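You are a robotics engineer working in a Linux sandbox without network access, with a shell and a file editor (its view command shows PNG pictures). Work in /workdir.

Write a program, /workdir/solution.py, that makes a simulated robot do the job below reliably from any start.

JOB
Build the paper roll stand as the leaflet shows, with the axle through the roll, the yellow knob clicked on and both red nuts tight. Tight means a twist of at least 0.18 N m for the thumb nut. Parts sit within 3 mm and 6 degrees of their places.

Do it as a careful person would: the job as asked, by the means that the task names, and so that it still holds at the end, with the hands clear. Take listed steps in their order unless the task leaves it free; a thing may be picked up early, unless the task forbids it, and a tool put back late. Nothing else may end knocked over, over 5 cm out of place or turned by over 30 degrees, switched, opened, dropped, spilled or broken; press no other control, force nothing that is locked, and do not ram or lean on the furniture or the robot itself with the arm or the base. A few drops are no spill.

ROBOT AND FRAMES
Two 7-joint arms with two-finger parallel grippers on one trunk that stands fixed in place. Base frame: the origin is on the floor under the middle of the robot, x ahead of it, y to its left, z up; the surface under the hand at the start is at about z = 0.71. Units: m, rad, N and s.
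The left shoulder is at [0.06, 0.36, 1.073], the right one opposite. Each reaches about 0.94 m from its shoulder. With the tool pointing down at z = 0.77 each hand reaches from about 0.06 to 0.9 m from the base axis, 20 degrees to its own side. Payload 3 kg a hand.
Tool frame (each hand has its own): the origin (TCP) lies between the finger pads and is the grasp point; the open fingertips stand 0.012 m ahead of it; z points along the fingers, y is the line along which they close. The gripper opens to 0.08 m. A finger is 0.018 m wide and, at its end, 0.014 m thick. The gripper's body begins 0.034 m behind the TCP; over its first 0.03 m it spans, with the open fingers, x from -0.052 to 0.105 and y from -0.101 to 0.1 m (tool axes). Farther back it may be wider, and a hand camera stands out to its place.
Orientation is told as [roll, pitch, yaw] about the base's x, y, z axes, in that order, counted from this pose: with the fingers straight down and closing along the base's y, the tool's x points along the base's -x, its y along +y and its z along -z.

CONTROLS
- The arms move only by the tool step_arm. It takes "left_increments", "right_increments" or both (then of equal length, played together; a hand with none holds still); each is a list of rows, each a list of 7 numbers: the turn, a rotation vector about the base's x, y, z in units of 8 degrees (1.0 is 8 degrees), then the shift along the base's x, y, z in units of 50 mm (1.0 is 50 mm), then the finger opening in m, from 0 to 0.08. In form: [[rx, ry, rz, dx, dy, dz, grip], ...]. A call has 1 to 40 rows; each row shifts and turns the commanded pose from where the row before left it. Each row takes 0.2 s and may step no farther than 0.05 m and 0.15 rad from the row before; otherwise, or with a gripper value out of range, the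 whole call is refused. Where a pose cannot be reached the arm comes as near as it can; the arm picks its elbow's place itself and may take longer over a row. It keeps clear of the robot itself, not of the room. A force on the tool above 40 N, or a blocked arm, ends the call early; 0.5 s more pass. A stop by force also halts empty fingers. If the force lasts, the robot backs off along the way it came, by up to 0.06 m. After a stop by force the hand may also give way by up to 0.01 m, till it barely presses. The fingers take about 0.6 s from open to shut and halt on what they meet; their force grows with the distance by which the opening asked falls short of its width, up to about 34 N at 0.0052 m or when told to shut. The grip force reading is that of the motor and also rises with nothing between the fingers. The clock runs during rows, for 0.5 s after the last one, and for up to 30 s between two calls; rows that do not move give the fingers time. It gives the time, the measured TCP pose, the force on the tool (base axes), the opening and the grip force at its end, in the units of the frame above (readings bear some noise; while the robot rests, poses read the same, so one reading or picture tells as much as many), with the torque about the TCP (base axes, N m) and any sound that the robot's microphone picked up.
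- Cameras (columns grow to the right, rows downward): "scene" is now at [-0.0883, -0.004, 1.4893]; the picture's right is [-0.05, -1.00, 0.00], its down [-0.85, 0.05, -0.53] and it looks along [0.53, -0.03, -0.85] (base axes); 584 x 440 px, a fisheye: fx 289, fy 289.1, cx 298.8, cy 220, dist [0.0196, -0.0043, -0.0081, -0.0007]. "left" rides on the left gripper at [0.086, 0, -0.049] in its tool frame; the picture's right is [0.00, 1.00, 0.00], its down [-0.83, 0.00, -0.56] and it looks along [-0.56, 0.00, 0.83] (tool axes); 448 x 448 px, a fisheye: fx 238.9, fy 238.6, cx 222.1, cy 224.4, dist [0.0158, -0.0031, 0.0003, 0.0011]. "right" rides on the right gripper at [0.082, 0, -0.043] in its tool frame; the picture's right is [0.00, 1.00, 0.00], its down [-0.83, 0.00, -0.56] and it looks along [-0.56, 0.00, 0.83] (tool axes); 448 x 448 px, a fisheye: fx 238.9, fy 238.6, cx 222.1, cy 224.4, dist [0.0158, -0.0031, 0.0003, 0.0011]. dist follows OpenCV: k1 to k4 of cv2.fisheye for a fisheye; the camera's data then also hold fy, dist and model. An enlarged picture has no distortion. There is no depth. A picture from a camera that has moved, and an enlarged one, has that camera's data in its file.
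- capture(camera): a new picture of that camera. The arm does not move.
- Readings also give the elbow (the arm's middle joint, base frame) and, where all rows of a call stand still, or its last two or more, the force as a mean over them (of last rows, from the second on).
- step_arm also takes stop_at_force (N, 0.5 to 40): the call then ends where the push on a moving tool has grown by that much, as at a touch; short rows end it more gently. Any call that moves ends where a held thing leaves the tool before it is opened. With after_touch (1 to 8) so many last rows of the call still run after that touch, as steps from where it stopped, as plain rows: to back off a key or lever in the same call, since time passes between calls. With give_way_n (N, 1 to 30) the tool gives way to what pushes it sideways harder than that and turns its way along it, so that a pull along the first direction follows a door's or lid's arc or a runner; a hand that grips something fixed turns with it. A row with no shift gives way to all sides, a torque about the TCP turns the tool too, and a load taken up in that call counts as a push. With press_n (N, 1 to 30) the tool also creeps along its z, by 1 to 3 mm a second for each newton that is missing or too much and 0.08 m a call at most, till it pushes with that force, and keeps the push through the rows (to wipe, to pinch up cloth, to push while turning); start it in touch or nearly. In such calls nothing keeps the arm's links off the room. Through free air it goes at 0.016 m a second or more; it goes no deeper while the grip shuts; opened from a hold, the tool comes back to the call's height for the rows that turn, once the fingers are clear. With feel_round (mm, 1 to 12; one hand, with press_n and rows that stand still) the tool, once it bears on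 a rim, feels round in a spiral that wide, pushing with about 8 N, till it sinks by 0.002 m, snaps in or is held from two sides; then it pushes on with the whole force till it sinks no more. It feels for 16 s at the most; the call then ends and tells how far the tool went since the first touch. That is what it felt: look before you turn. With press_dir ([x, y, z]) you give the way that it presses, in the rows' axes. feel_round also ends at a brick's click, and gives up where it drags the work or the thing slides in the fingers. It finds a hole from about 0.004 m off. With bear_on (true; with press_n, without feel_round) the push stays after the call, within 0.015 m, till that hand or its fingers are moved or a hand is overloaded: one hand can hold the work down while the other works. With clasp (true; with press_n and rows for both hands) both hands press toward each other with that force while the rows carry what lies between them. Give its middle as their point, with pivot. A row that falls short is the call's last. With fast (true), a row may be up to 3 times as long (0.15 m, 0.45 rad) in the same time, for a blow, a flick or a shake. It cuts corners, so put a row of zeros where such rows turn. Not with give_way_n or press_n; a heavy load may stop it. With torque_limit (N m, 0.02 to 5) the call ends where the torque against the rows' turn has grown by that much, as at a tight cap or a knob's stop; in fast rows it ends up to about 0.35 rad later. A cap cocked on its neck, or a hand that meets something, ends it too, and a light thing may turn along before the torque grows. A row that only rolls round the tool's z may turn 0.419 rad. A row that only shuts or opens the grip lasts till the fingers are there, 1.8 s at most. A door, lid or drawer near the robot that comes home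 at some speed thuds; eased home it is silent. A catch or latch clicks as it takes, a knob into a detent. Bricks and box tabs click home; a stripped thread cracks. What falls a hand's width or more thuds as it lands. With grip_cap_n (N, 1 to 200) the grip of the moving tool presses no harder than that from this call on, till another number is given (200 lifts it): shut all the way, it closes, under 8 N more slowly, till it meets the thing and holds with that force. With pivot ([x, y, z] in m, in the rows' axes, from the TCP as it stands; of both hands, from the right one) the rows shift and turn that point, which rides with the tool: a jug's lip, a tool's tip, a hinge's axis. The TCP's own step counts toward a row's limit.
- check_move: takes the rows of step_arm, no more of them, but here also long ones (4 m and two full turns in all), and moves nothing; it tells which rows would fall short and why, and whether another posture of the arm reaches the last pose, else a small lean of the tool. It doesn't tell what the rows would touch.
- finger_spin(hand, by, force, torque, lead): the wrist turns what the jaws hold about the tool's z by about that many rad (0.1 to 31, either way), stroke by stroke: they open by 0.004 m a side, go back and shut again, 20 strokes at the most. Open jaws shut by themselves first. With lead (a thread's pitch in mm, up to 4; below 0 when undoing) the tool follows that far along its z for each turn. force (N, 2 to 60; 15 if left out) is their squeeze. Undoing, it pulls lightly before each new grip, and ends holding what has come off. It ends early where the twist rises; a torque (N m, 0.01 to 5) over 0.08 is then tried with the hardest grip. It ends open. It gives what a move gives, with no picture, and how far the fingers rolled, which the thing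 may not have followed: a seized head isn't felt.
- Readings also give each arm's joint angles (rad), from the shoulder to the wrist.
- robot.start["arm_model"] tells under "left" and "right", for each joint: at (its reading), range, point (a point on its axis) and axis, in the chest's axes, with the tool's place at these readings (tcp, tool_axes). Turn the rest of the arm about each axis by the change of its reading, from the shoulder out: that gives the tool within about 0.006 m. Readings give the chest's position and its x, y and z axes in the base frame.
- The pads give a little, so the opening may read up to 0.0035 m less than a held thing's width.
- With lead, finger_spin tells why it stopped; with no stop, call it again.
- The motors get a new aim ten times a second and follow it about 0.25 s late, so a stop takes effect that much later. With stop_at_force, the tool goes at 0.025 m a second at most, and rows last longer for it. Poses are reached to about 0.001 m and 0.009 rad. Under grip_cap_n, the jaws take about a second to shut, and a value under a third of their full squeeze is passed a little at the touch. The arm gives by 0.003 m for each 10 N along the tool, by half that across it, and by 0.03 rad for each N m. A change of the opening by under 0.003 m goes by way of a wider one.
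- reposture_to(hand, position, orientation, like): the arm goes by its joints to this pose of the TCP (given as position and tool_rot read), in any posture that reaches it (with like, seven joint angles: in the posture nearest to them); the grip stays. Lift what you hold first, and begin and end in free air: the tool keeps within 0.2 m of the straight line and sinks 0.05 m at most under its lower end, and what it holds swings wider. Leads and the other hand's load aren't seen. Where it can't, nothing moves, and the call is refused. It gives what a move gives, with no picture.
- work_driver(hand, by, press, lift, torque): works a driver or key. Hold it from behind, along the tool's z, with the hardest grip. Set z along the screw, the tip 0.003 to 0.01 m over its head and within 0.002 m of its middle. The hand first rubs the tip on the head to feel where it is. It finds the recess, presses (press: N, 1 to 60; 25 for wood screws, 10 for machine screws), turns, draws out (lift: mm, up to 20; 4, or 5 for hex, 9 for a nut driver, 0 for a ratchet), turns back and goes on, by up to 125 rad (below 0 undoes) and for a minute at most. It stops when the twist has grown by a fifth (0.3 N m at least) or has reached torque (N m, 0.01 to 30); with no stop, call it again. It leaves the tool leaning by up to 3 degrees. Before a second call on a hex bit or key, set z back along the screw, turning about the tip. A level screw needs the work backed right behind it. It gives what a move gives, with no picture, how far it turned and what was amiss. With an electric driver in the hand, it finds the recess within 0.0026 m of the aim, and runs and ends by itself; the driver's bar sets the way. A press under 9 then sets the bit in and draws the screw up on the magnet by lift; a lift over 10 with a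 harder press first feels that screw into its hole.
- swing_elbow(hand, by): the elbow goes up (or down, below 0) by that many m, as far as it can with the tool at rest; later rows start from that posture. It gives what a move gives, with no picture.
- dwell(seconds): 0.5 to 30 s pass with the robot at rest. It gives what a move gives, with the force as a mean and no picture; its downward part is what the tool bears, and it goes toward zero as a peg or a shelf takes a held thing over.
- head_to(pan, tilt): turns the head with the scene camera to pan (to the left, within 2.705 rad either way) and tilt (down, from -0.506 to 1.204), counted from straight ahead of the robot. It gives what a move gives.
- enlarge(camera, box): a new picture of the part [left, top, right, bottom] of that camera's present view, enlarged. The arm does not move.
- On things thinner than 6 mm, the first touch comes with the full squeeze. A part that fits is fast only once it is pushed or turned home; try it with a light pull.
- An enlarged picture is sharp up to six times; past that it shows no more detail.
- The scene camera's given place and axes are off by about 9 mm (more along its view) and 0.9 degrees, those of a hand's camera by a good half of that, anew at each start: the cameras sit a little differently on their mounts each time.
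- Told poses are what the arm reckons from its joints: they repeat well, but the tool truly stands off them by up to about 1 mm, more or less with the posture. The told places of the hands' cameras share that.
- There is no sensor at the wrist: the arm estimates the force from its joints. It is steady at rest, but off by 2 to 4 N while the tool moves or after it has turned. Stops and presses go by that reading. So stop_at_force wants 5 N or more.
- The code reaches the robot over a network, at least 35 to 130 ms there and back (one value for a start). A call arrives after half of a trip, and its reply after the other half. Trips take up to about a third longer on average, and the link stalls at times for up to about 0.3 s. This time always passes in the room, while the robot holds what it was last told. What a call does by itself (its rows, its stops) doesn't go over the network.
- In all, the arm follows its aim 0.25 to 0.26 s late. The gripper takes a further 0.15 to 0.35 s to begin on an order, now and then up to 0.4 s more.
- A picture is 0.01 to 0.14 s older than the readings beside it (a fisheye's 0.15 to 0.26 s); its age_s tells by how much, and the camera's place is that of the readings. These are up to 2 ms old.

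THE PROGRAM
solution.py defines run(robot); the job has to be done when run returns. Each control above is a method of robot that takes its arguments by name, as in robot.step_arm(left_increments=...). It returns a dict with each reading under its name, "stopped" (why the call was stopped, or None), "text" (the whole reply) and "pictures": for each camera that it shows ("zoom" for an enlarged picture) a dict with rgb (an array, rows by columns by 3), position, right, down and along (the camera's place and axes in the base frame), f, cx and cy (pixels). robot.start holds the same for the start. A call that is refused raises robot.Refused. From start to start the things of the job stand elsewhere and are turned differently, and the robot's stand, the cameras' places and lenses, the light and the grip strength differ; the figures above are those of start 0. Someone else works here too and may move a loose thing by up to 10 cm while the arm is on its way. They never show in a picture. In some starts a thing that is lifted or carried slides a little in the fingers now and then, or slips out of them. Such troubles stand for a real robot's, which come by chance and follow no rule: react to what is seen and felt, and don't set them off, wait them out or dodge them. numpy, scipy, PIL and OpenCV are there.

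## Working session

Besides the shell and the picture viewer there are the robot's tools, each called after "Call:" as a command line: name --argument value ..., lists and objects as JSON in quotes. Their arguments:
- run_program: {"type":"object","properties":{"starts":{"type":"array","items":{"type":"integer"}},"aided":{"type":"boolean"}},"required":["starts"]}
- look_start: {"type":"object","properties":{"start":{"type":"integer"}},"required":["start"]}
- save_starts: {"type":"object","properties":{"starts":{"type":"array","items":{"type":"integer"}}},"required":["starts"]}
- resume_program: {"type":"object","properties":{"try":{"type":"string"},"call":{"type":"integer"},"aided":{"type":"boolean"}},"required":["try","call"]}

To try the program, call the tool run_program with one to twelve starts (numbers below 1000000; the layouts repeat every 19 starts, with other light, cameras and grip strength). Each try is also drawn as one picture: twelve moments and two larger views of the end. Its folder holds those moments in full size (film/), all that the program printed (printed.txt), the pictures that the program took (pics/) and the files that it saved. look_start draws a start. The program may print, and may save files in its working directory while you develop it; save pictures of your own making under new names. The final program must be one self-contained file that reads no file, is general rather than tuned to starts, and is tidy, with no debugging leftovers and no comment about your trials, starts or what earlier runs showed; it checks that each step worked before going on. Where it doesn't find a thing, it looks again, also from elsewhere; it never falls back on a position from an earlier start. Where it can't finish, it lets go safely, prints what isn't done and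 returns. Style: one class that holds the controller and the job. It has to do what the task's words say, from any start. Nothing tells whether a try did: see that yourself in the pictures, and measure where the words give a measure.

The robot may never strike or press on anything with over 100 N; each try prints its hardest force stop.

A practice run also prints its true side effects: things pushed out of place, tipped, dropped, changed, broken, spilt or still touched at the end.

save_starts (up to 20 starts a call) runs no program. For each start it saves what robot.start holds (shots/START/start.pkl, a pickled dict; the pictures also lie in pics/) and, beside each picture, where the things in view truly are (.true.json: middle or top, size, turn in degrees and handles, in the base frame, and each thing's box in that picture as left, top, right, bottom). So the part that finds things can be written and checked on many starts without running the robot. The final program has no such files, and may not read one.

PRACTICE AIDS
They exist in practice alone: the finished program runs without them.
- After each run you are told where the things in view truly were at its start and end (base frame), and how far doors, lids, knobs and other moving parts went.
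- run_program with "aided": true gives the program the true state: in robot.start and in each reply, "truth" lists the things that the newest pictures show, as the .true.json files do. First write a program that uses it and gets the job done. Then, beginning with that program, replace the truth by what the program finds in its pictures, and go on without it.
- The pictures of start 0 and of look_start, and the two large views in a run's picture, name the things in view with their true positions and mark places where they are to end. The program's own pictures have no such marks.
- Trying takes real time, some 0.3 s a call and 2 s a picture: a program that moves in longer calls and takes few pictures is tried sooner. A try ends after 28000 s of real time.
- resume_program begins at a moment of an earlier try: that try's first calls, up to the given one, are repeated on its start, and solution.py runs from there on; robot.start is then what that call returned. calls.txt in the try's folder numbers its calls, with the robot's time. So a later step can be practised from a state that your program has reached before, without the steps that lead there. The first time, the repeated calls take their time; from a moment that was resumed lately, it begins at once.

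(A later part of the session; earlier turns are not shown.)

View /workdir/tmp/a.png

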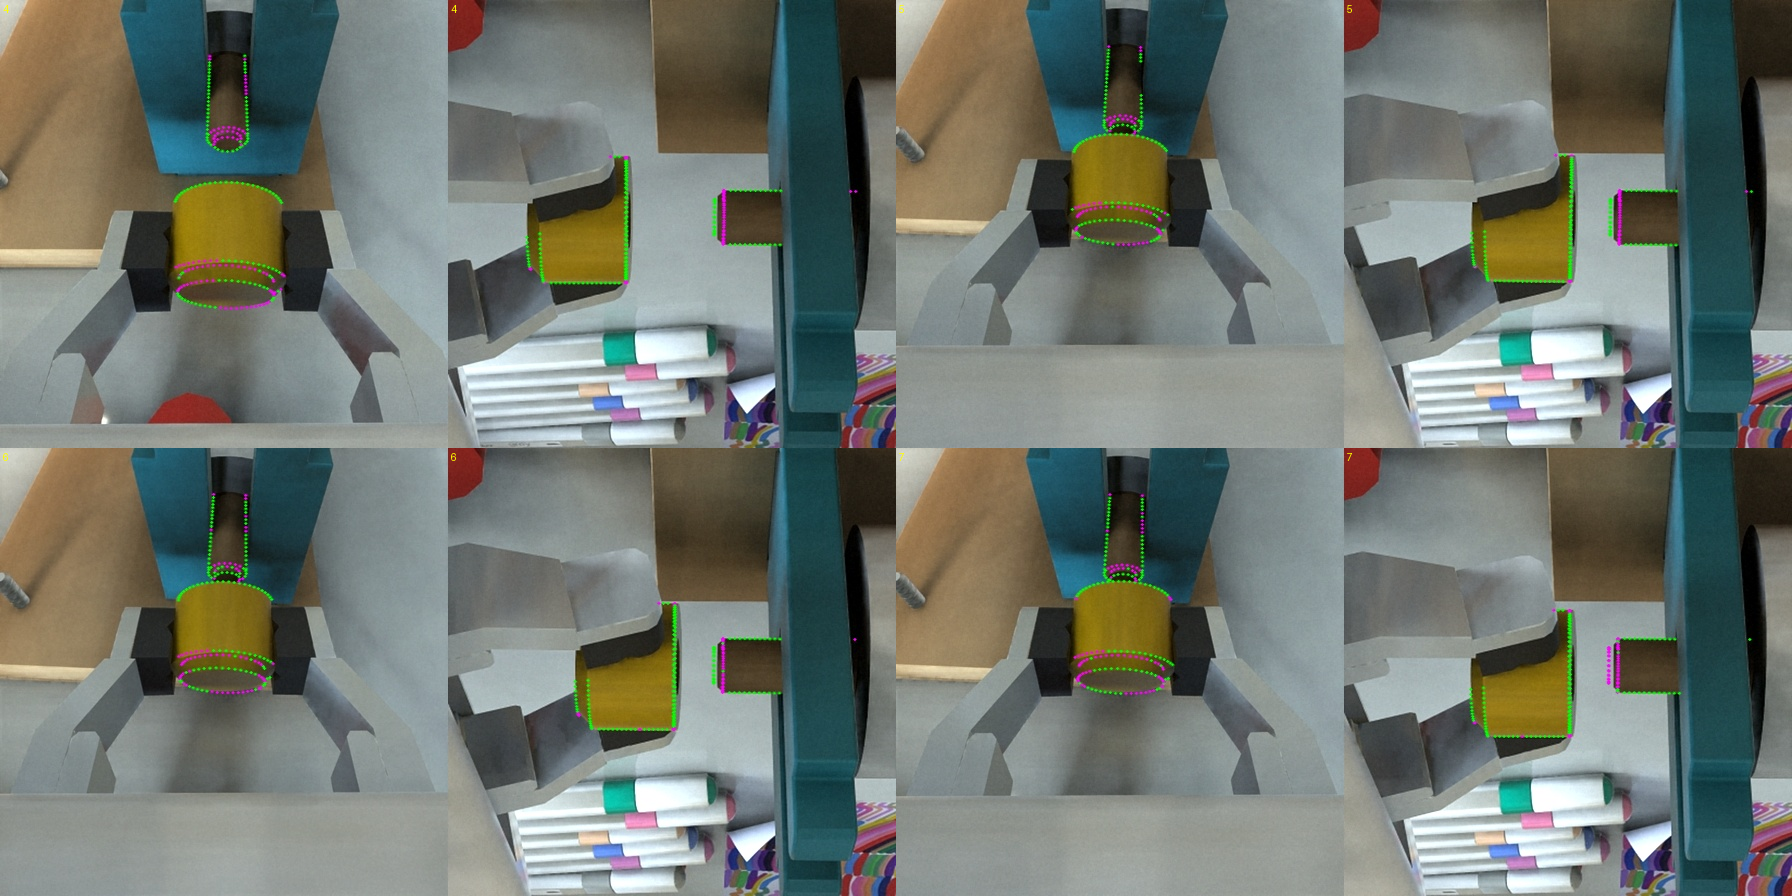

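```bash
cd /workdir && ls && wc -l src/*.py && cat src/10_head.py
```

```text
build.py
dev.py
fs.py
k1.py
kin.py
lib0.py
m1.py
m2.py
m3.py
meas.py
o1.py
o2.py
o3.py
o4.py
o5.py
off.py
pics
runs
sheet.py
shots
solution.py
src
start0
t.py
t_survey.py
tmp
  308 src/10_head.py
  408 src/20_body.py
  126 src/30_find.py
  212 src/40_job.py
 1054 total
"""Builds the paper roll stand with two arms, following the leaflet's seven steps.

Every part is known by its shape. The hand cameras are calibrated on the board, parts are located by
fitting their edges to pictures, and a held part is measured against its seat before it is put in.
Poses are 4 x 4 matrices in metres; shapes are given in millimetres and angles in degrees.
"""
from functools import cache
from itertools import product
from types import SimpleNamespace

import cv2
import numpy as np
from scipy.ndimage import gaussian_filter1d, maximum_filter
from scipy.spatial.transform import Rotation

MM = 0.001
TABLE = 0.71
HANDS = ("left", "right")
OTHER = {"left": "right", "right": "left"}
SIDE = {"left": 1, "right": -1}
OPEN = 0.08
WRIST = 150  # how far a hand turns to either side of its middle
GIVE = 0.0003  # how far the arm yields along the fingers for each newton
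SEEN = 0.62  # the share of a part's edges that a picture has to bear out


# ---------------------------------------------------------------- geometry

def at(x=0.0, y=0.0, z=0.0):
    pose = np.eye(4)
    pose[:3, 3] = x, y, z
    return pose


def turn(axis, degrees):
    pose = np.eye(4)
    pose[:3, :3] = Rotation.from_euler(axis, degrees, degrees=True).as_matrix()
    return pose


def down(yaw=0.0, lean=0.0):
    """Fingers down, camera toward -x, then leaned (above 0 the camera rises) and turned."""
    return turn("z", yaw) @ turn("y", lean) @ np.diag([-1.0, 1.0, -1.0, 1.0])


def inv(pose):
    return np.linalg.inv(pose)


def carry(pose, points):
    return np.asarray(points, float) @ pose[:3, :3].T + pose[:3, 3]


def unit(vectors):
    return vectors / np.maximum(np.linalg.norm(vectors, axis=-1, keepdims=True), 1e-12)


def nudge(twist):
    """The pose made of a shift and a rotation vector."""
    pose = at(*twist[:3])
    pose[:3, :3] = Rotation.from_rotvec(twist[3:]).as_matrix()
    return pose


def rotvec(pose):
    return Rotation.from_matrix(pose[:3, :3]).as_rotvec()


def apart(a, b):
    """Distance and angle between two poses."""
    return np.linalg.norm(a[:3, 3] - b[:3, 3]), np.degrees(np.linalg.norm(rotvec(inv(a) @ b)))


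def wrap(degrees):
    return (degrees + 180.0) % 360.0 - 180.0


def yaw_of(pose):
    return np.degrees(np.arctan2(pose[1, 0], pose[0, 0]))


def level(pose):
    """The same place and heading with the z axis upright."""
    return at(*pose[:3, 3]) @ turn("z", yaw_of(pose))


def raised(pose, height):
    return at(z=height - pose[2, 3]) @ pose


def doubt(x, y, z, roll, pitch, yaw):
    """Standard deviations of a pose along and about its own axes, from mm and degrees."""
    return np.r_[np.array([x, y, z]) * MM, np.radians([roll, pitch, yaw])]


# ---------------------------------------------------------------- shapes

def box(x0, x1, y0, y1, z0, z1, hole=False):
    low, high = np.array([x0, y0, z0]) * MM, np.array([x1, y1, z1]) * MM
    return SimpleNamespace(middle=(low + high) / 2, half=np.abs(high - low) / 2, axis=None, hole=hole)


def rod(axis, start, end, radius, offset=(0, 0, 0), hole=False):
    middle, half = np.array(offset, float), np.full(3, float(radius))
    middle[axis], half[axis] = (start + end) / 2, (end - start) / 2
    return SimpleNamespace(middle=middle * MM, half=half * MM, axis=axis, hole=hole, radius=radius * MM)


def tray(length, width):
    x, y = length / 2, width / 2
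    return [box(-x, x, -y, y, 0, 11), box(5 - x, x - 5, 5 - y, y - 5, 4, 11, hole=True)]


def hand_solids(opening):
    """The gripper, its camera and the wrist in the tool frame."""
    y = opening / MM / 2
    solids = [box(-20, 20, -102, 102, -108, -34), box(-52, -32, -17, 17, -80, -45),
              box(75, 107, -15, 15, -72, -34), rod(2, -260, -108, 46)]
    for s in (-1, 1):
        solids += [box(-9, 9, s * y, s * (y + 14), -6, 12), box(-10, 10, s * (y + 8), s * (y + 20), -18, -6),
                   box(-10.5, 10.5, s * (y + 12), s * (y + 26), -34, -18)]
    return solids


def shape(colour, rest, period, solids):
    """rest: usual height of the shape's origin over the table; period: the turn that maps it on itself."""
    return SimpleNamespace(colour=colour, rest=rest * MM, period=period, solids=solids)


# Long parts lie along their x axis and are gripped along y. Origins: the middle of the board's top, a side
# piece's shoulder, the inner face of the axle's head, the roll's middle, and the underside of all others.
SLOT_X, SLOT_Y, STUD_X, STUD_Y = 115, 35, 125, -53
SHAPES = {
    "board": shape("wood", 20, 360, [box(-150, 150, -75, 75, -20, 0)] + [
        solid for s in (-1, 1) for solid in (
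            box(s * SLOT_X - 6.5, s * SLOT_X + 6.5, SLOT_Y - 20.5, SLOT_Y + 20.5, -16, 0, hole=True),
            rod(2, 0, 22, 3, (s * STUD_X, STUD_Y, 0)))]),
    "fork": shape("teal", 10, 360, [box(-14.8, 0, -20, 20, -5.9, 5.9), box(0, 81.8, -27, 27, -5.9, 5.9),
                                    box(81.8, 93.7, -20, 20, -5.9, 5.9), box(39, 94, -6.5, 6.5, -6, 6, hole=True)]),
    "axle": shape("wood", 19, 360, [rod(0, -20, -17, 11), rod(0, -17, 0, 14), rod(0, 0, 259, 6), rod(0, 259, 261, 4)]),
    "roll": shape("white", 32, 180, [rod(0, -105, 105, 28), rod(0, -105, 105, 11, hole=True)]),
    "knob": shape("yellow", 0, 0, [rod(2, 0, 18, 14), rod(2, 18, 21, 11)]),
    "ledge": shape("white", 11, 180, [box(-135, 135, -29, 29, 0, 10)] + [
        solid for s in (-1, 1) for solid in (
            box(s * SLOT_X - 7, s * SLOT_X + 7, -21, 21, 0, 10, hole=True), box(-98, 98, s * 23, s * 29, 10, 16))]),
    "bar": shape("teal", 11, 180, [box(-140, 140, -11, 11, 0, 10)] + [
        rod(2, 0, 10, 3.8, (s * STUD_X, 0, 0), hole=True) for s in (-1, 1)]),
    "nut": shape("red", 0, 0, [rod(2, 0, 16, 13.7), rod(2, 0, 16, 3.25, hole=True)]),
    "large tray": shape("black", 0, 180, tray(330, 310)),
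    "small tray": shape("black", 0, 180, tray(210, 220)),
}
AXLE, AXLE_Z = 0.261, 0.045  # the shaft's length, and its height over the board
SMALL = ("knob", "nut1", "nut2")
BOARD, LYING, LOOSE = doubt(3, 3, 0.6, 0.15, 0.15, 1), doubt(3, 3, 2, 1, 1, 2), doubt(3, 3, 3, 3, 3, 3)
YAWS = sorted(range(-180, 180, 15), key=abs)
FORK_GRASPS = [at(0.077) @ turn("y", -90) @ turn("z", yaw) for yaw in (180, 0)]


def shape_of(name):
    return SHAPES[name.rstrip("12")]


def centre_of(name):
    ends = np.array([solid.middle + s * solid.half for solid in shape_of(name).solids for s in (-1, 1)])
    return (ends.min(0) + ends.max(0)) / 2


def span(solid, origin, rays):
    """Where rays enter and leave a box or rod; entry lies beyond exit for a miss."""
    start = origin - solid.middle
    safe = np.where(np.abs(rays) < 1e-9, 1e-9, rays)
    a, b = (-solid.half - start) / safe, (solid.half - start) / safe
    enter, leave = np.minimum(a, b).max(1), np.maximum(a, b).min(1)
    if solid.axis is not None:
        flat = np.arange(3) != solid.axis
        s, d = start[flat], safe[:, flat]
        square = (d * d).sum(1)
        middle = -(d @ s) / square
        reach = middle ** 2 - (s @ s - solid.radius ** 2) / square
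        half = np.sqrt(np.maximum(reach, 0))
        enter = np.maximum(enter, np.where(reach > 0, middle - half, np.inf))
        leave = np.minimum(leave, middle + half)
    return enter, leave


def cast(solids, origin, targets):
    """How far the rays from origin toward the targets go before they meet the solids."""
    rays = unit(targets - origin)
    enter, leave = np.array([span(solid, origin, rays) for solid in solids]).transpose(1, 0, 2)
    hole = np.array([solid.hole for solid in solids])
    first = np.where(hole[:, None], leave, enter)
    within = (first[:, None] + 1e-6 > enter) & (first[:, None] + 1e-6 < leave)
    return np.where(within[:, ~hole].any(1) & ~within[:, hole].any(1) & (first > 0), first, 9.0).min(0)


def distance(solids, points):
    """Signed distance of points from the solids."""
    result = np.full(len(points), np.inf)
    for solid in sorted(solids, key=lambda s: s.hole):
        offset = points - solid.middle
        over = np.abs(offset) - solid.half
        if solid.axis is not None:
            radial = np.linalg.norm(np.delete(offset, solid.axis, 1), axis=1) - solid.radius
            over = np.c_[over[:, solid.axis], radial]
        gap = np.linalg.norm(np.maximum(over, 0), axis=1) + np.minimum(over.max(1), 0)
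        result = np.maximum(result, -gap) if solid.hole else np.minimum(result, gap)
    return result


def outline(solids, eye=(1, 1, 1), step=0.006):
    """Points on the solids' edges and the steps between them, with the flanks of rods as seen from eye."""
    points, directions = [], []

    def line(middle, axis, half):
        count = int(np.clip(2 * half / step, 3, 250))
        steps = np.linspace(-1, 1, count) * max(half - 0.0015, half * 0.4)
        points.append(middle + np.outer(steps, np.eye(3)[axis]))
        directions.append(np.tile(np.eye(3)[axis] * 2 * half / count, (count, 1)))

    for solid in solids:
        if solid.axis is None:
            for axis in range(3):
                for signs in ((-1, -1), (-1, 1), (1, -1), (1, 1)):
                    line(solid.middle + np.insert(signs, axis, 0) * solid.half, axis, solid.half[axis])
            continue
        along, u, v = np.roll(np.eye(3), -solid.axis, 0)
        angles = np.linspace(0, 2 * np.pi, int(np.clip(2 * np.pi * solid.radius / step, 16, 120)), endpoint=False)
        ring = np.outer(np.cos(angles), u) + np.outer(np.sin(angles), v)
        for s in (-1, 1):
            points.append(solid.middle + s * solid.half * along + solid.radius * ring)
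            directions.append(np.cross(along, ring) * solid.radius * angles[1])
        eu, ev = (eye - solid.middle) @ u, (eye - solid.middle) @ v
        if not solid.hole and np.hypot(eu, ev) > solid.radius and solid.half[solid.axis] > 0.002:
            for angle in np.arctan2(ev, eu) + np.array([-1, 1]) * np.arccos(solid.radius / np.hypot(eu, ev)):
                flank = solid.middle + solid.radius * (np.cos(angle) * u + np.sin(angle) * v)
                line(flank, solid.axis, solid.half[solid.axis])
    return np.vstack(points), np.vstack(directions)


@cache
def points_of(name):
    return outline(shape_of(name).solids)[0]


def visible_edges(solids, eye, points, directions):
    """Those edge points that show from eye: place, direction, sideways direction and whether on the
    silhouette, where the sideways direction points away from the part."""
    reach = np.linalg.norm(points - eye, axis=1)
    across = np.cross(directions, points - eye)
    facing = np.linalg.norm(across, axis=1) / reach / np.linalg.norm(directions, axis=1)
    across = unit(across)
    step = 0.0003
    middle, plus, minus = (cast(solids, eye, points + s * step * across) for s in (0, 1, -1))
    silhouette = (plus > 8) != (minus > 8)
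    crease = (plus < 8) & (minus < 8) & (np.abs(plus + minus - 2 * reach) > step)
    keep = (silhouette | crease) & (middle > reach - 0.0005) & (facing > 0.05)
    keep &= np.minimum(plus, minus) < reach + 0.004
    across[minus > 8] *= -1
    return points[keep], directions[keep], across[keep], silhouette[keep]


# ---------------------------------------------------------------- pictures

def project(lens, camera, points):
    """Pixels of base-frame points; points far off the axis land outside the picture."""
    local = carry(inv(camera), points)
    if "dist" in lens:
        radius = np.maximum(np.hypot(local[:, 0], local[:, 1]), 1e-9)
        angle = np.arctan2(radius, local[:, 2])
        scale = angle * np.polyval([*lens["dist"][::-1], 1.0], np.minimum(angle, 1.2) ** 2) / radius
    else:
        scale = 1 / np.maximum(local[:, 2], 1e-4)
    return local[:, :2] * scale[:, None] * [lens["f"], lens.get("fy", lens["f"])] + [lens["cx"], lens["cy"]]


def in_picture(lens, camera, points):
    pixels = project(lens, camera, points)
    lit = "dist" not in lens or np.linalg.norm(pixels - [lens["cx"], lens["cy"]], axis=1) < 245
    return ((pixels > 4) & (pixels < 443)).all(1) & lit


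def sample(image, pixels):
    pixels = pixels.astype(np.float32)
    return cv2.remap(image, pixels[..., 0], pixels[..., 1], cv2.INTER_LINEAR, borderMode=cv2.BORDER_REPLICATE)


def ramp(value, low, high):
    return np.clip((value - low) / (high - low), 0, 1)


def likeness(rgb, colour):
    """How much each pixel looks like a part's colour, from 0 to 1."""
    hue, saturation, value = cv2.split(cv2.cvtColor(rgb.astype(np.float32) / 255, cv2.COLOR_RGB2HSV))
    if colour == "white":
        return ramp(saturation, 0.42, 0.28) * ramp(value, 0.2, 0.4)
    if colour == "black":
        return ramp(value, 0.42, 0.22)
    middle, width, pale = {"wood": (32, 14, 0.24), "teal": (186, 22, 0.36),
                           "red": (2, 13, 0.5), "yellow": (50, 9, 0.6)}[colour]
    return (ramp(np.abs(wrap(hue - middle)), width + 7, width) * ramp(saturation, pale - 0.09, pale + 0.09)
            * ramp(saturation * value, 0.03, 0.07))


def contrast_image(rgb):
    """Brightness and colour channels in which a step counts alike in light and in shade."""
    light = np.log(cv2.GaussianBlur(rgb.astype(np.float32), (0, 0), 0.7) + 40)
    return light @ np.array([[0.33, 1.0, -0.5], [0.33, 0.0, 1.0], [0.33, -1.0, -0.5]], np.float32)
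```

```bash
cd /workdir && cat src/20_body.py
```

```text
class StandBuilder:
    """The controller and the job."""

    def __init__(self, robot):
        self.robot = robot
        self.reading = robot.start
        self.lens = {hand: robot.start["pictures"][hand] for hand in HANDS}
        self.aim = {hand: self.tool(hand) for hand in HANDS}
        self.mount = {hand: inv(self.tool(hand)) @ self.told_camera(self.lens[hand]) for hand in HANDS}
        self.correction = {hand: np.eye(4) for hand in HANDS}
        self.grip = {hand: OPEN for hand in HANDS}
        self.held = {hand: None for hand in HANDS}
        self.in_hand = {}
        self.where = {}
        self.mounted = {}
        self.doubted = set()

    # ------------------------------------------------------------ moving

    def tool(self, hand):
        angles = np.degrees(self.reading[hand + "_tool_rot"])
        return at(*self.reading[hand + "_position"]) @ turn("xyz", angles) @ down()

    def opening(self, hand):
        return self.reading[hand + "_opening"]

    def note(self, reply):
        self.reading = reply
        for hand, name in self.held.items():
            if name:
                self.where[name] = self.tool(hand) @ self.in_hand[hand]
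                self.where.update({rider: self.where[name] @ seat for rider, seat in self.riders(name).items()})
        return reply

    def riders(self, name):
        return {rider: seat for rider, (carrier, seat) in self.mounted.items() if carrier == name}

    def carried(self):
        return [part for name in self.held.values() if name for part in (name, *self.riders(name))]

    @staticmethod
    def heading(hand, pose):
        """Splits a tool pose into a turn about the vertical, unwound as the wrist allows, and a lean."""
        _, _, z, w = Rotation.from_matrix((pose @ down())[:3, :3]).as_quat()
        bearing = np.degrees(np.arctan2(pose[1, 3] - 0.36 * SIDE[hand], pose[0, 3] - 0.06))
        middle = bearing - 45 * SIDE[hand]
        yaw = middle + wrap(np.degrees(2 * np.arctan2(z, w)) - middle)
        return yaw, rotvec(pose @ down() @ turn("z", -yaw)), abs(yaw - middle)

    def legs(self, hand, start, goal, step, count=None):
        """Poses on a straight way from start to goal, at most step apart."""
        (yaw0, lean0, _), (yaw1, lean1, _) = self.heading(hand, start), self.heading(hand, goal)
        if abs(wrap(yaw1 - yaw0)) < 25:
            yaw1 = yaw0 + wrap(yaw1 - yaw0)
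        angle = np.radians(abs(yaw1 - yaw0)) + np.linalg.norm(lean1 - lean0)
        count = count or int(max(apart(start, goal)[0], angle * 0.3) / step) + 1
        return [nudge(np.r_[start[:3, 3] + t * (goal[:3, 3] - start[:3, 3]), lean0 + t * (lean1 - lean0)])
                @ down(yaw0 + t * (yaw1 - yaw0)) for t in np.arange(1, count + 1) / count]

    def route(self, hand, goals, step):
        poses = [self.aim[hand]]
        for goal in goals:
            poses += self.legs(hand, poses[-1], goal, step)
        return poses[1:]

    def rows(self, hand, poses):
        rows, before = [], self.aim[hand]
        for pose in poses:
            rows.append([*(np.degrees(rotvec(pose @ inv(before))) / 8).tolist(),
                         *((pose[:3, 3] - before[:3, 3]) / 0.05).tolist(), float(self.grip[hand])])
            before = pose
        return rows

    def play(self, routes, **options):
        """Runs the hands along their poses together; tells whether nothing stopped them."""
        length = max(map(len, routes.values()))
        for first in range(0, length, 40):
            part = {hand: (poses + poses[-1:] * length)[first:min(first + 40, length)]
                    for hand, poses in routes.items()}
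            rows = {hand + "_increments": self.rows(hand, poses) for hand, poses in part.items()}
            stopped = self.note(self.robot.step_arm(**rows, **options))["stopped"]
            for hand, poses in part.items():
                self.aim[hand] = self.tool(hand) if stopped else poses[-1]
            if stopped:
                return False
        return True

    def move(self, hand, *goals, speed=0.2, settle=2):
        """A move through free air; it has to arrive."""
        poses = self.route(hand, goals, speed * 0.2)
        arrived = self.play({hand: poses + poses[-1:] * settle})
        off, angle = apart(self.tool(hand), goals[-1])
        if arrived and settle and 1 < max(off / 0.001, angle) < 15:
            self.aim[hand] = self.tool(hand)
            arrived = self.play({hand: self.route(hand, goals[-1:], 0.02) + [goals[-1]] * 2})
            off, angle = apart(self.tool(hand), goals[-1])
        if not arrived or off > 0.004 or angle > 2.5:
            self.aim[hand] = self.tool(hand)
            raise RuntimeError(f"the {hand} hand did not arrive ({self.reading['stopped'] or 'it fell short'})")

    def reaches(self, hand, *goals):
        """Whether the hand can follow a way through these poses."""
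        step = 0.04
        while len(poses := self.route(hand, goals, step)) > 40:
            step *= 1.3
        return "fall short" not in self.robot.check_move(**{hand + "_increments": self.rows(hand, poses)})["text"]

    def set_grip(self, hand, opening):
        self.grip[hand] = opening
        self.play({hand: [self.aim[hand]] * 3})

    def hull(self, hand, pose):
        """Points on a hand and on what it holds, with the tool at that pose."""
        points = outline(hand_solids(self.opening(hand)), step=0.008)[0]
        if name := self.held[hand]:
            load = [carry(seat, points_of(part)) for part, seat in {name: at(), **self.riders(name)}.items()]
            points = np.vstack([points, carry(self.in_hand[hand], np.vstack(load))])
        return carry(pose, points)

    def clearance(self, hand, pose, ignore=()):
        """How near a hand and what it holds would come to the parts that lie around."""
        points, solids = self.hull(hand, pose), hand_solids(self.opening(hand))
        other = OTHER[hand]
        gaps = [points[:, 2].min() - TABLE + 0.01,
                distance(hand_solids(self.opening(other)), carry(inv(self.tool(other)), points)).min() - 0.01]
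        for name, place in self.where.items():
            if name not in (*ignore, *self.carried()) and apart(place, pose)[0] < 0.5:
                gaps += [distance(shape_of(name).solids, carry(inv(place), points)).min(),
                         distance(solids, carry(inv(pose), self.corners(name))).min()]
        return min(gaps)

    def way_over(self, hand, goal):
        """Up, across above everything on the table, and down to the goal."""
        start = self.aim[hand]
        if apart(start, goal)[0] < 0.02 and apart(start, goal)[1] < 10:
            return [goal]
        top = max([self.corners(name)[:, 2].max() for name in self.where if name not in self.carried()]
                  + [TABLE + 0.06])
        hang = max(pose[2, 3] - self.hull(hand, pose)[:, 2].min() for pose in self.legs(hand, start, goal, 0, 4))
        return [raised(pose, max(top + hang + 0.025, pose[2, 3])) for pose in (start, goal)] + [goal]

    def go(self, hand, goal):
        self.move(hand, *self.way_over(hand, goal))

    def park(self, hand):
        home = at(0.42, 0.36 * SIDE[hand], TABLE + 0.35) @ down(0, 15)
        if apart(self.aim[hand], home)[0] > 0.005:
            self.go(hand, home)

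    def choose(self, hand, poses, ignore=(), room=0.004):
        """The index of the first pose that the hand can take up clear of things, else of the clearest one."""
        poses = {i: pose for i, pose in enumerate(poses) if self.heading(hand, pose)[2] < WRIST}
        gaps = {i: min(self.clearance(hand, pose, ignore), room) for i, pose in poses.items()}
        for i in sorted(gaps, key=lambda i: -gaps[i])[:8]:
            if gaps[i] > -0.002 and self.reaches(hand, *self.way_over(hand, poses[i])):
                return i
        raise RuntimeError(f"the {hand} hand has no way to get there")

    def creep(self, hand, goal, speed=0.02, force=9):
        """A slow move that ends at a touch; tells whether it got there untouched."""
        return self.play({hand: self.route(hand, [goal], speed * 0.2) + [goal]}, stop_at_force=force)

    def press(self, hand, force, seconds=2.0, **options):
        """Pushes along the fingers until the force is there, then eases off where the tool has got to."""
        self.play({hand: [self.aim[hand]] * int(seconds * 5)}, press_n=force, **options)
        self.aim[hand] = self.tool(hand) @ at(z=self.push(hand) * GIVE)

    def push(self, hand):
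        """The force with which the tool presses along its fingers."""
        return -np.dot(self.reading[hand + "_contact_force"], self.tool(hand)[:3, 2])

    # ------------------------------------------------------------ seeing

    @staticmethod
    def told_camera(picture):
        pose = at(*picture["position"])
        pose[:3, :3] = Rotation.from_matrix(np.c_[picture["right"], picture["down"], picture["along"]]).as_matrix()
        return pose

    def camera(self, view):
        return view.told @ self.correction[view.hand]

    def facing(self, hand, point, reach, yaw, tilt):
        """The tool pose whose camera looks at point from reach away, tilt off the vertical."""
        pose = down(yaw, 34 - tilt)
        camera = pose @ self.mount[hand] @ self.correction[hand]
        return at(*(point - reach * camera[:3, 2] - camera[:3, 3])) @ pose

    def look(self, hand, points=None, margin=0.012):
        """A picture by a hand's camera, enlarged around the points if they are close enough together."""
        picture = None
        if points is not None:
            lens, camera = self.lens[hand], self.tool(hand) @ self.mount[hand] @ self.correction[hand]
            pixels = np.clip(project(lens, camera, points), 0, 447)
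            pad = margin * lens["f"] / np.linalg.norm(points - camera[:3, 3], axis=1).min()
            half = max(np.ptp(pixels, axis=0).max() / 2 + pad, 38)
            if half < 150:
                middle = np.clip((pixels.min(0) + pixels.max(0)) / 2, half, 447 - half)
                frame = [int(v) for v in (*(middle - half), *(middle + half))]
                picture = self.robot.enlarge(camera=hand, box=frame)["pictures"]["zoom"]
        if picture is None:
            picture = self.robot.capture(camera=hand)["pictures"][hand]
        rgb = np.asarray(picture["rgb"])
        return SimpleNamespace(
            hand=hand, lens=picture, told=self.told_camera(picture), rgb=rgb,
            contrast=contrast_image(rgb), hands=[(hand_solids(self.opening(h)), self.tool(h), h) for h in HANDS])

    def corners(self, name):
        return carry(self.where[name], points_of(name))

    @staticmethod
    def unhidden(view, camera, points, name, poses):
        """Which points of a part are hidden neither by a hand nor by another part."""
        clear = np.ones(len(points), bool)
        eye = camera[:3, 3]
        screens = [(solids[:2] + solids[3:] if hand == view.hand else solids, pose, 0.0012)
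                   for solids, pose, hand in view.hands]
        screens += [(shape_of(other).solids, pose, 0.0004) for other, pose in poses.items()
                    if other != name and "tray" not in other]
        reach = np.linalg.norm(points - eye, axis=1)
        for solids, pose, margin in screens:
            grown = [SimpleNamespace(**{**vars(s), "half": s.half + (-margin if s.hole else margin)}) for s in solids]
            if not any(s.hole for s in solids):
                solids = grown
            clear &= cast(solids, carry(inv(pose), eye), carry(inv(pose), points)) > reach - margin
        return clear

    def edge_evidence(self, view, camera, name, poses, search):
        """For each edge point of a part: the picture's edges across it, and how it shifts with the poses."""
        form, pose = shape_of(name), poses[name]
        eye = carry(inv(pose), camera[:3, 3])
        framed = in_picture(view.lens, camera, carry(pose, points_of(name)))
        if framed.sum() < 4:
            return None
        spacing = 5 * np.median(np.linalg.norm(points_of(name)[framed] - eye, axis=1)) / view.lens["f"]
        local, along = outline(form.solids, eye, min(spacing, 0.005))
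        inside = in_picture(view.lens, camera, carry(pose, local))
        local, along, across, silhouette = visible_edges(form.solids, eye, local[inside], along[inside])
        keep = self.unhidden(view, camera, carry(pose, local), name, poses)
        if keep.sum() < 4:
            return None
        local, along, across, silhouette = local[keep], along[keep], across[keep], silhouette[keep]
        points = carry(pose, local)
        pixels = project(view.lens, camera, points)
        slope = np.stack([project(view.lens, camera, points + 1e-5 * axis) - pixels for axis in np.eye(3)], 2) / 1e-5
        tangent = np.einsum("nij,nj->ni", slope, along @ pose[:3, :3].T)
        length, tangent = np.minimum(np.linalg.norm(tangent, axis=1) / 4, 1), unit(tangent)
        normal = tangent[:, ::-1] * [1, -1]
        pull = np.einsum("ni,nij->nj", normal, slope)
        outward = np.sign(np.einsum("nj,nj->n", pull, across @ pose[:3, :3].T))[:, None]
        normal, pull = normal * outward, pull * outward
        scale = np.linalg.norm(pull, axis=1)

        reach = int(np.clip(search * np.median(scale), 5, 70)) + 3
        offsets = np.arange(-reach, reach + 0.25, 0.5)
        lines = pixels[:, None] + offsets[:, None] * normal[:, None]
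        profile = sum(sample(view.contrast, lines + k * tangent[:, None]) for k in (-1.5, 0, 1.5)) / 3
        step = np.linalg.norm(gaussian_filter1d(profile, 1.4, axis=1, order=1), axis=2) * 2
        before, after = np.roll(step, 1, 1), np.roll(step, -1, 1)
        peak = (step > before) & (step >= after) & (np.abs(offsets) < reach - 2)
        peak &= ((lines > 1) & (lines < 446)).all(2)
        places = offsets + 0.25 * (after - before) / np.maximum(2 * step - before - after, 1e-9)
        strength = peak * step ** 2 / (step ** 2 + 0.025 ** 2)
        strength *= step / np.maximum(maximum_filter(step, (1, 9)), 1e-9)
        like = likeness(sample(view.rgb, lines), form.colour)
        inner, outer = np.roll(like, 4, 1), np.roll(like, -4, 1)
        beyond = 1 - 0.6 * outer * (form.colour not in ("white", "black"))
        strength *= np.where(silhouette[:, None], (0.15 + 0.85 * inner) * beyond, 0.6 * np.maximum(inner, outer))

        by_part, by_camera = pull @ pose[:3, :3], pull @ camera[:3, :3]
        return SimpleNamespace(
            view=view, name=name, seen=keep.mean() * framed.mean(), pixels=pixels, scale=scale, silhouette=silhouette,
            length=length, offsets=offsets, places=np.where(peak, places, 0), strength=strength,
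            part=np.c_[by_part, np.cross(local, by_part)],
            camera=-np.c_[by_camera, np.cross(carry(inv(camera), points), by_camera)])

    @staticmethod
    def best_guess(evidence, spread, blur):
        """The most promising of many poses drawn around the expected one."""
        draws = np.random.default_rng(0).normal(size=(2500, 6)) * np.linspace(0, 1.3, 2500)[:, None] ** 0.5
        score = -0.0012 * (draws ** 2).sum(1) * (1 + sum(e.length.sum() for e in evidence))
        for e in evidence:
            width = max(blur * np.median(e.scale), 1.0) * 2
            table = gaussian_filter1d(e.strength, width, axis=1, mode="constant") * width * 2.5
            index = np.rint(((draws * spread) @ e.part.T - e.offsets[0]) * 2).astype(int)
            score += np.minimum(table, 1)[np.arange(len(table)), np.clip(index, 0, len(e.offsets) - 1)] @ e.length
        return draws[score.argmax()] * spread

    def fit(self, views, spreads, search=0.008, calibrate=False):
        """Adjusts the poses of parts, within their spreads, until their edges lie on those of the pictures.

        The first view sets the frame, the others may be off a little; calibrate adjusts the cameras' mounts too.
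        Returns for each part the share of its edge points that the pictures bear out."""
        poses = dict(self.where)
        spreads = dict(spreads)
        names = list(spreads)
        for view in views:
            spreads[id(view)] = doubt(1, 1, 1, 0.2, 0.2, 0.2) * (0.4 if calibrate else 0.01 if view is views[0] else 1)
            if calibrate:
                spreads[view.hand] = doubt(5, 5, 15, 0.8, 0.8, 0.8)
        slot = {key: slice(6 * i, 6 * i + 6) for i, key in enumerate(spreads)}
        prior = np.concatenate(list(spreads.values()))
        total = np.zeros(len(prior))
        for stage, blurs in enumerate((np.geomspace(search / 2.5, search / 6, 6),
                                       np.geomspace(search / 5, 0.0005, 7), np.geomspace(0.0006, 0.0002, 5))):
            evidence = []
            self.follow(poses, names)
            for view in views:
                camera = self.camera(view) @ nudge(total[slot[id(view)]] + (calibrate and total[slot[view.hand]]))
                found = (self.edge_evidence(view, camera, name, poses, search / (1, 2, 5)[stage]) for name in names)
                evidence += [e for e in found if e]
            if not evidence:
                return dict.fromkeys(names, 0.0)
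            change = np.zeros(len(prior))
            if stage == 0 and not calibrate:
                blurs = blurs[3:]
                for name in names:
                    change[slot[name]] = self.best_guess([e for e in evidence if e.name == name],
                                                         spreads[name], search / 6)
            for blur in blurs:
                matrix, vector = np.diag(prior ** -2.0), -total * prior ** -2.0
                for e in evidence:
                    slopes = np.zeros((len(e.scale), len(prior)))
                    slopes[:, slot[e.name]], slopes[:, slot[id(e.view)]] = e.part, e.camera
                    if calibrate:
                        slopes[:, slot[e.view.hand]] = e.camera
                    width = np.maximum(blur * e.scale, 0.9)
                    votes = e.strength * np.exp(-0.5 * ((e.places - (slopes @ change)[:, None]) / width[:, None]) ** 2)
                    e.trust = votes.sum(1) / (votes.sum(1) + 0.08)
                    target = (votes * e.places).sum(1) / (votes.sum(1) + 1e-12)
                    weight = e.trust * e.length / (0.6 * width) ** 2 * min(1.0, 80 / e.length.sum())
                    matrix += slopes.T @ (slopes * weight[:, None])
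                    vector += slopes.T @ (weight * target)
                change = np.linalg.solve(matrix, vector)
            total += change
            poses.update({name: self.where[name] @ nudge(total[slot[name]]) for name in names})
        self.where.update(self.follow(poses, names))
        for hand in {view.hand for view in views if calibrate}:
            self.correction[hand] = self.correction[hand] @ nudge(total[slot[hand]])
        self.evidence = evidence
        for hand, name in self.held.items():
            if name in names:
                self.in_hand[hand] = inv(self.tool(hand)) @ self.where[name]
        return {name: self.agreement([e for e in evidence if e.name == name]) for name in names}

    def follow(self, poses, loose=()):
        """Puts each part that sits in or on another where that one is."""
        for name, (carrier, seat) in self.mounted.items():
            if name not in (*loose, *self.held.values()) and carrier in poses:
                poses[name] = poses[carrier] @ seat
        return poses

    @staticmethod
    def agreement(evidence):
        """The share of edges that are borne out; it counts less if those that face one way are not."""
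        def share(weigh, benefit=0.0):
            weights = [e.length * weigh(e) for e in evidence]
            borne = sum(e.trust @ w for e, w in zip(evidence, weights))
            return (borne + benefit) / (sum(w.sum() for w in weights) + benefit + 0.5)

        weakest = min(share(lambda e: (e.part[:, axis] / e.scale) ** 2, 2.0) for axis in (0, 1))
        return min((share(lambda e: 1) + share(lambda e: e.silhouette)) / 2, weakest + 0.15)

    def candidates(self, view, name, middle, reach, count=3):
        """Likely poses of a part lying within reach of middle, from a top view made of the picture."""
        form, cell = shape_of(name), 0.003
        above = np.array([0.0003, 0.0002, 3.0])
        points, along, across, silhouette = visible_edges(form.solids, above, *outline(form.solids, above, cell))
        length = np.linalg.norm(along[:, :2], axis=1)
        edge, rim = length / length.sum(), length * silhouette / (length * silhouette).sum()
        top, centre = np.median(points[:, 2]), centre_of(name) * [1, 1, 0]
        points = points - centre
        extent = np.linalg.norm(points[:, :2], axis=1).max() + 0.012
        ticks = np.arange(-(reach + extent), reach + extent, cell)
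        x, y = np.meshgrid(middle[0] + ticks, middle[1] + ticks)
        ground = np.stack([x, y, np.full_like(x, TABLE + form.rest + top)], 2)
        camera = self.camera(view)
        pixels = project(view.lens, camera, ground.reshape(-1, 3)).reshape(*x.shape, 2)
        seen = ((pixels > 2) & (pixels < 445)).all(2).astype(np.float32)
        soft = max(0.35 * cell * view.lens["f"] / (camera[2, 3] - TABLE), 0.3)
        contrast = sample(cv2.GaussianBlur(view.contrast, (0, 0), soft), pixels)
        gx, gy = (cv2.Sobel(contrast, cv2.CV_32F, *order, scale=0.125) for order in ((1, 0), (0, 1)))
        power = (gx ** 2 + gy ** 2).sum(2) + 0.03 ** 2
        layers = [cv2.GaussianBlur(layer * seen, (0, 0), 0.8) for layer in (
            (gx ** 2 - gy ** 2).sum(2) / power, 2 * (gx * gy).sum(2) / power,
            likeness(sample(view.rgb, pixels), form.colour))]

        half = int(extent / cell)
        best, best_yaw = np.full(x.shape, -9.0, np.float32), np.zeros(x.shape)
        for yaw in np.arange(0, form.period or 1, 2 if extent > 0.11 else 5):
            spot, normal = carry(turn("z", yaw), points)[:, :2], carry(turn("z", yaw), across)[:, :2]
            kernels = np.zeros((3, 2 * half + 1, 2 * half + 1), np.float32)
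            marks = [(0, 0, (normal[:, 0] ** 2 - normal[:, 1] ** 2) * edge),
                     (1, 0, 2 * normal[:, 0] * normal[:, 1] * edge), (2, -0.004, rim), (2, 0.006, -0.6 * rim)]
            for layer, shift, weights in marks:
                column, row = (np.rint((spot + shift * normal) / cell).astype(int) + half).T
                np.add.at(kernels[layer], (row, column), weights)
            score = sum(cv2.filter2D(layer, -1, kernel, borderType=cv2.BORDER_CONSTANT)
                        for layer, kernel in zip(layers, kernels))
            best_yaw[score > best] = yaw
            best = np.maximum(best, score)
        best[np.hypot(x - middle[0], y - middle[1]) > reach] = -9
        peaks = np.argwhere((best == maximum_filter(best, 7)) & (best > 0.35))
        peaks = sorted(map(tuple, peaks), key=lambda p: -best[p])[:count]
        return [at(x[p], y[p], TABLE + form.rest) @ turn("z", best_yaw[p] + flip) @ at(*-centre)
                for p in peaks for flip in (0, 180)[:1 + (form.period == 360)]]
```

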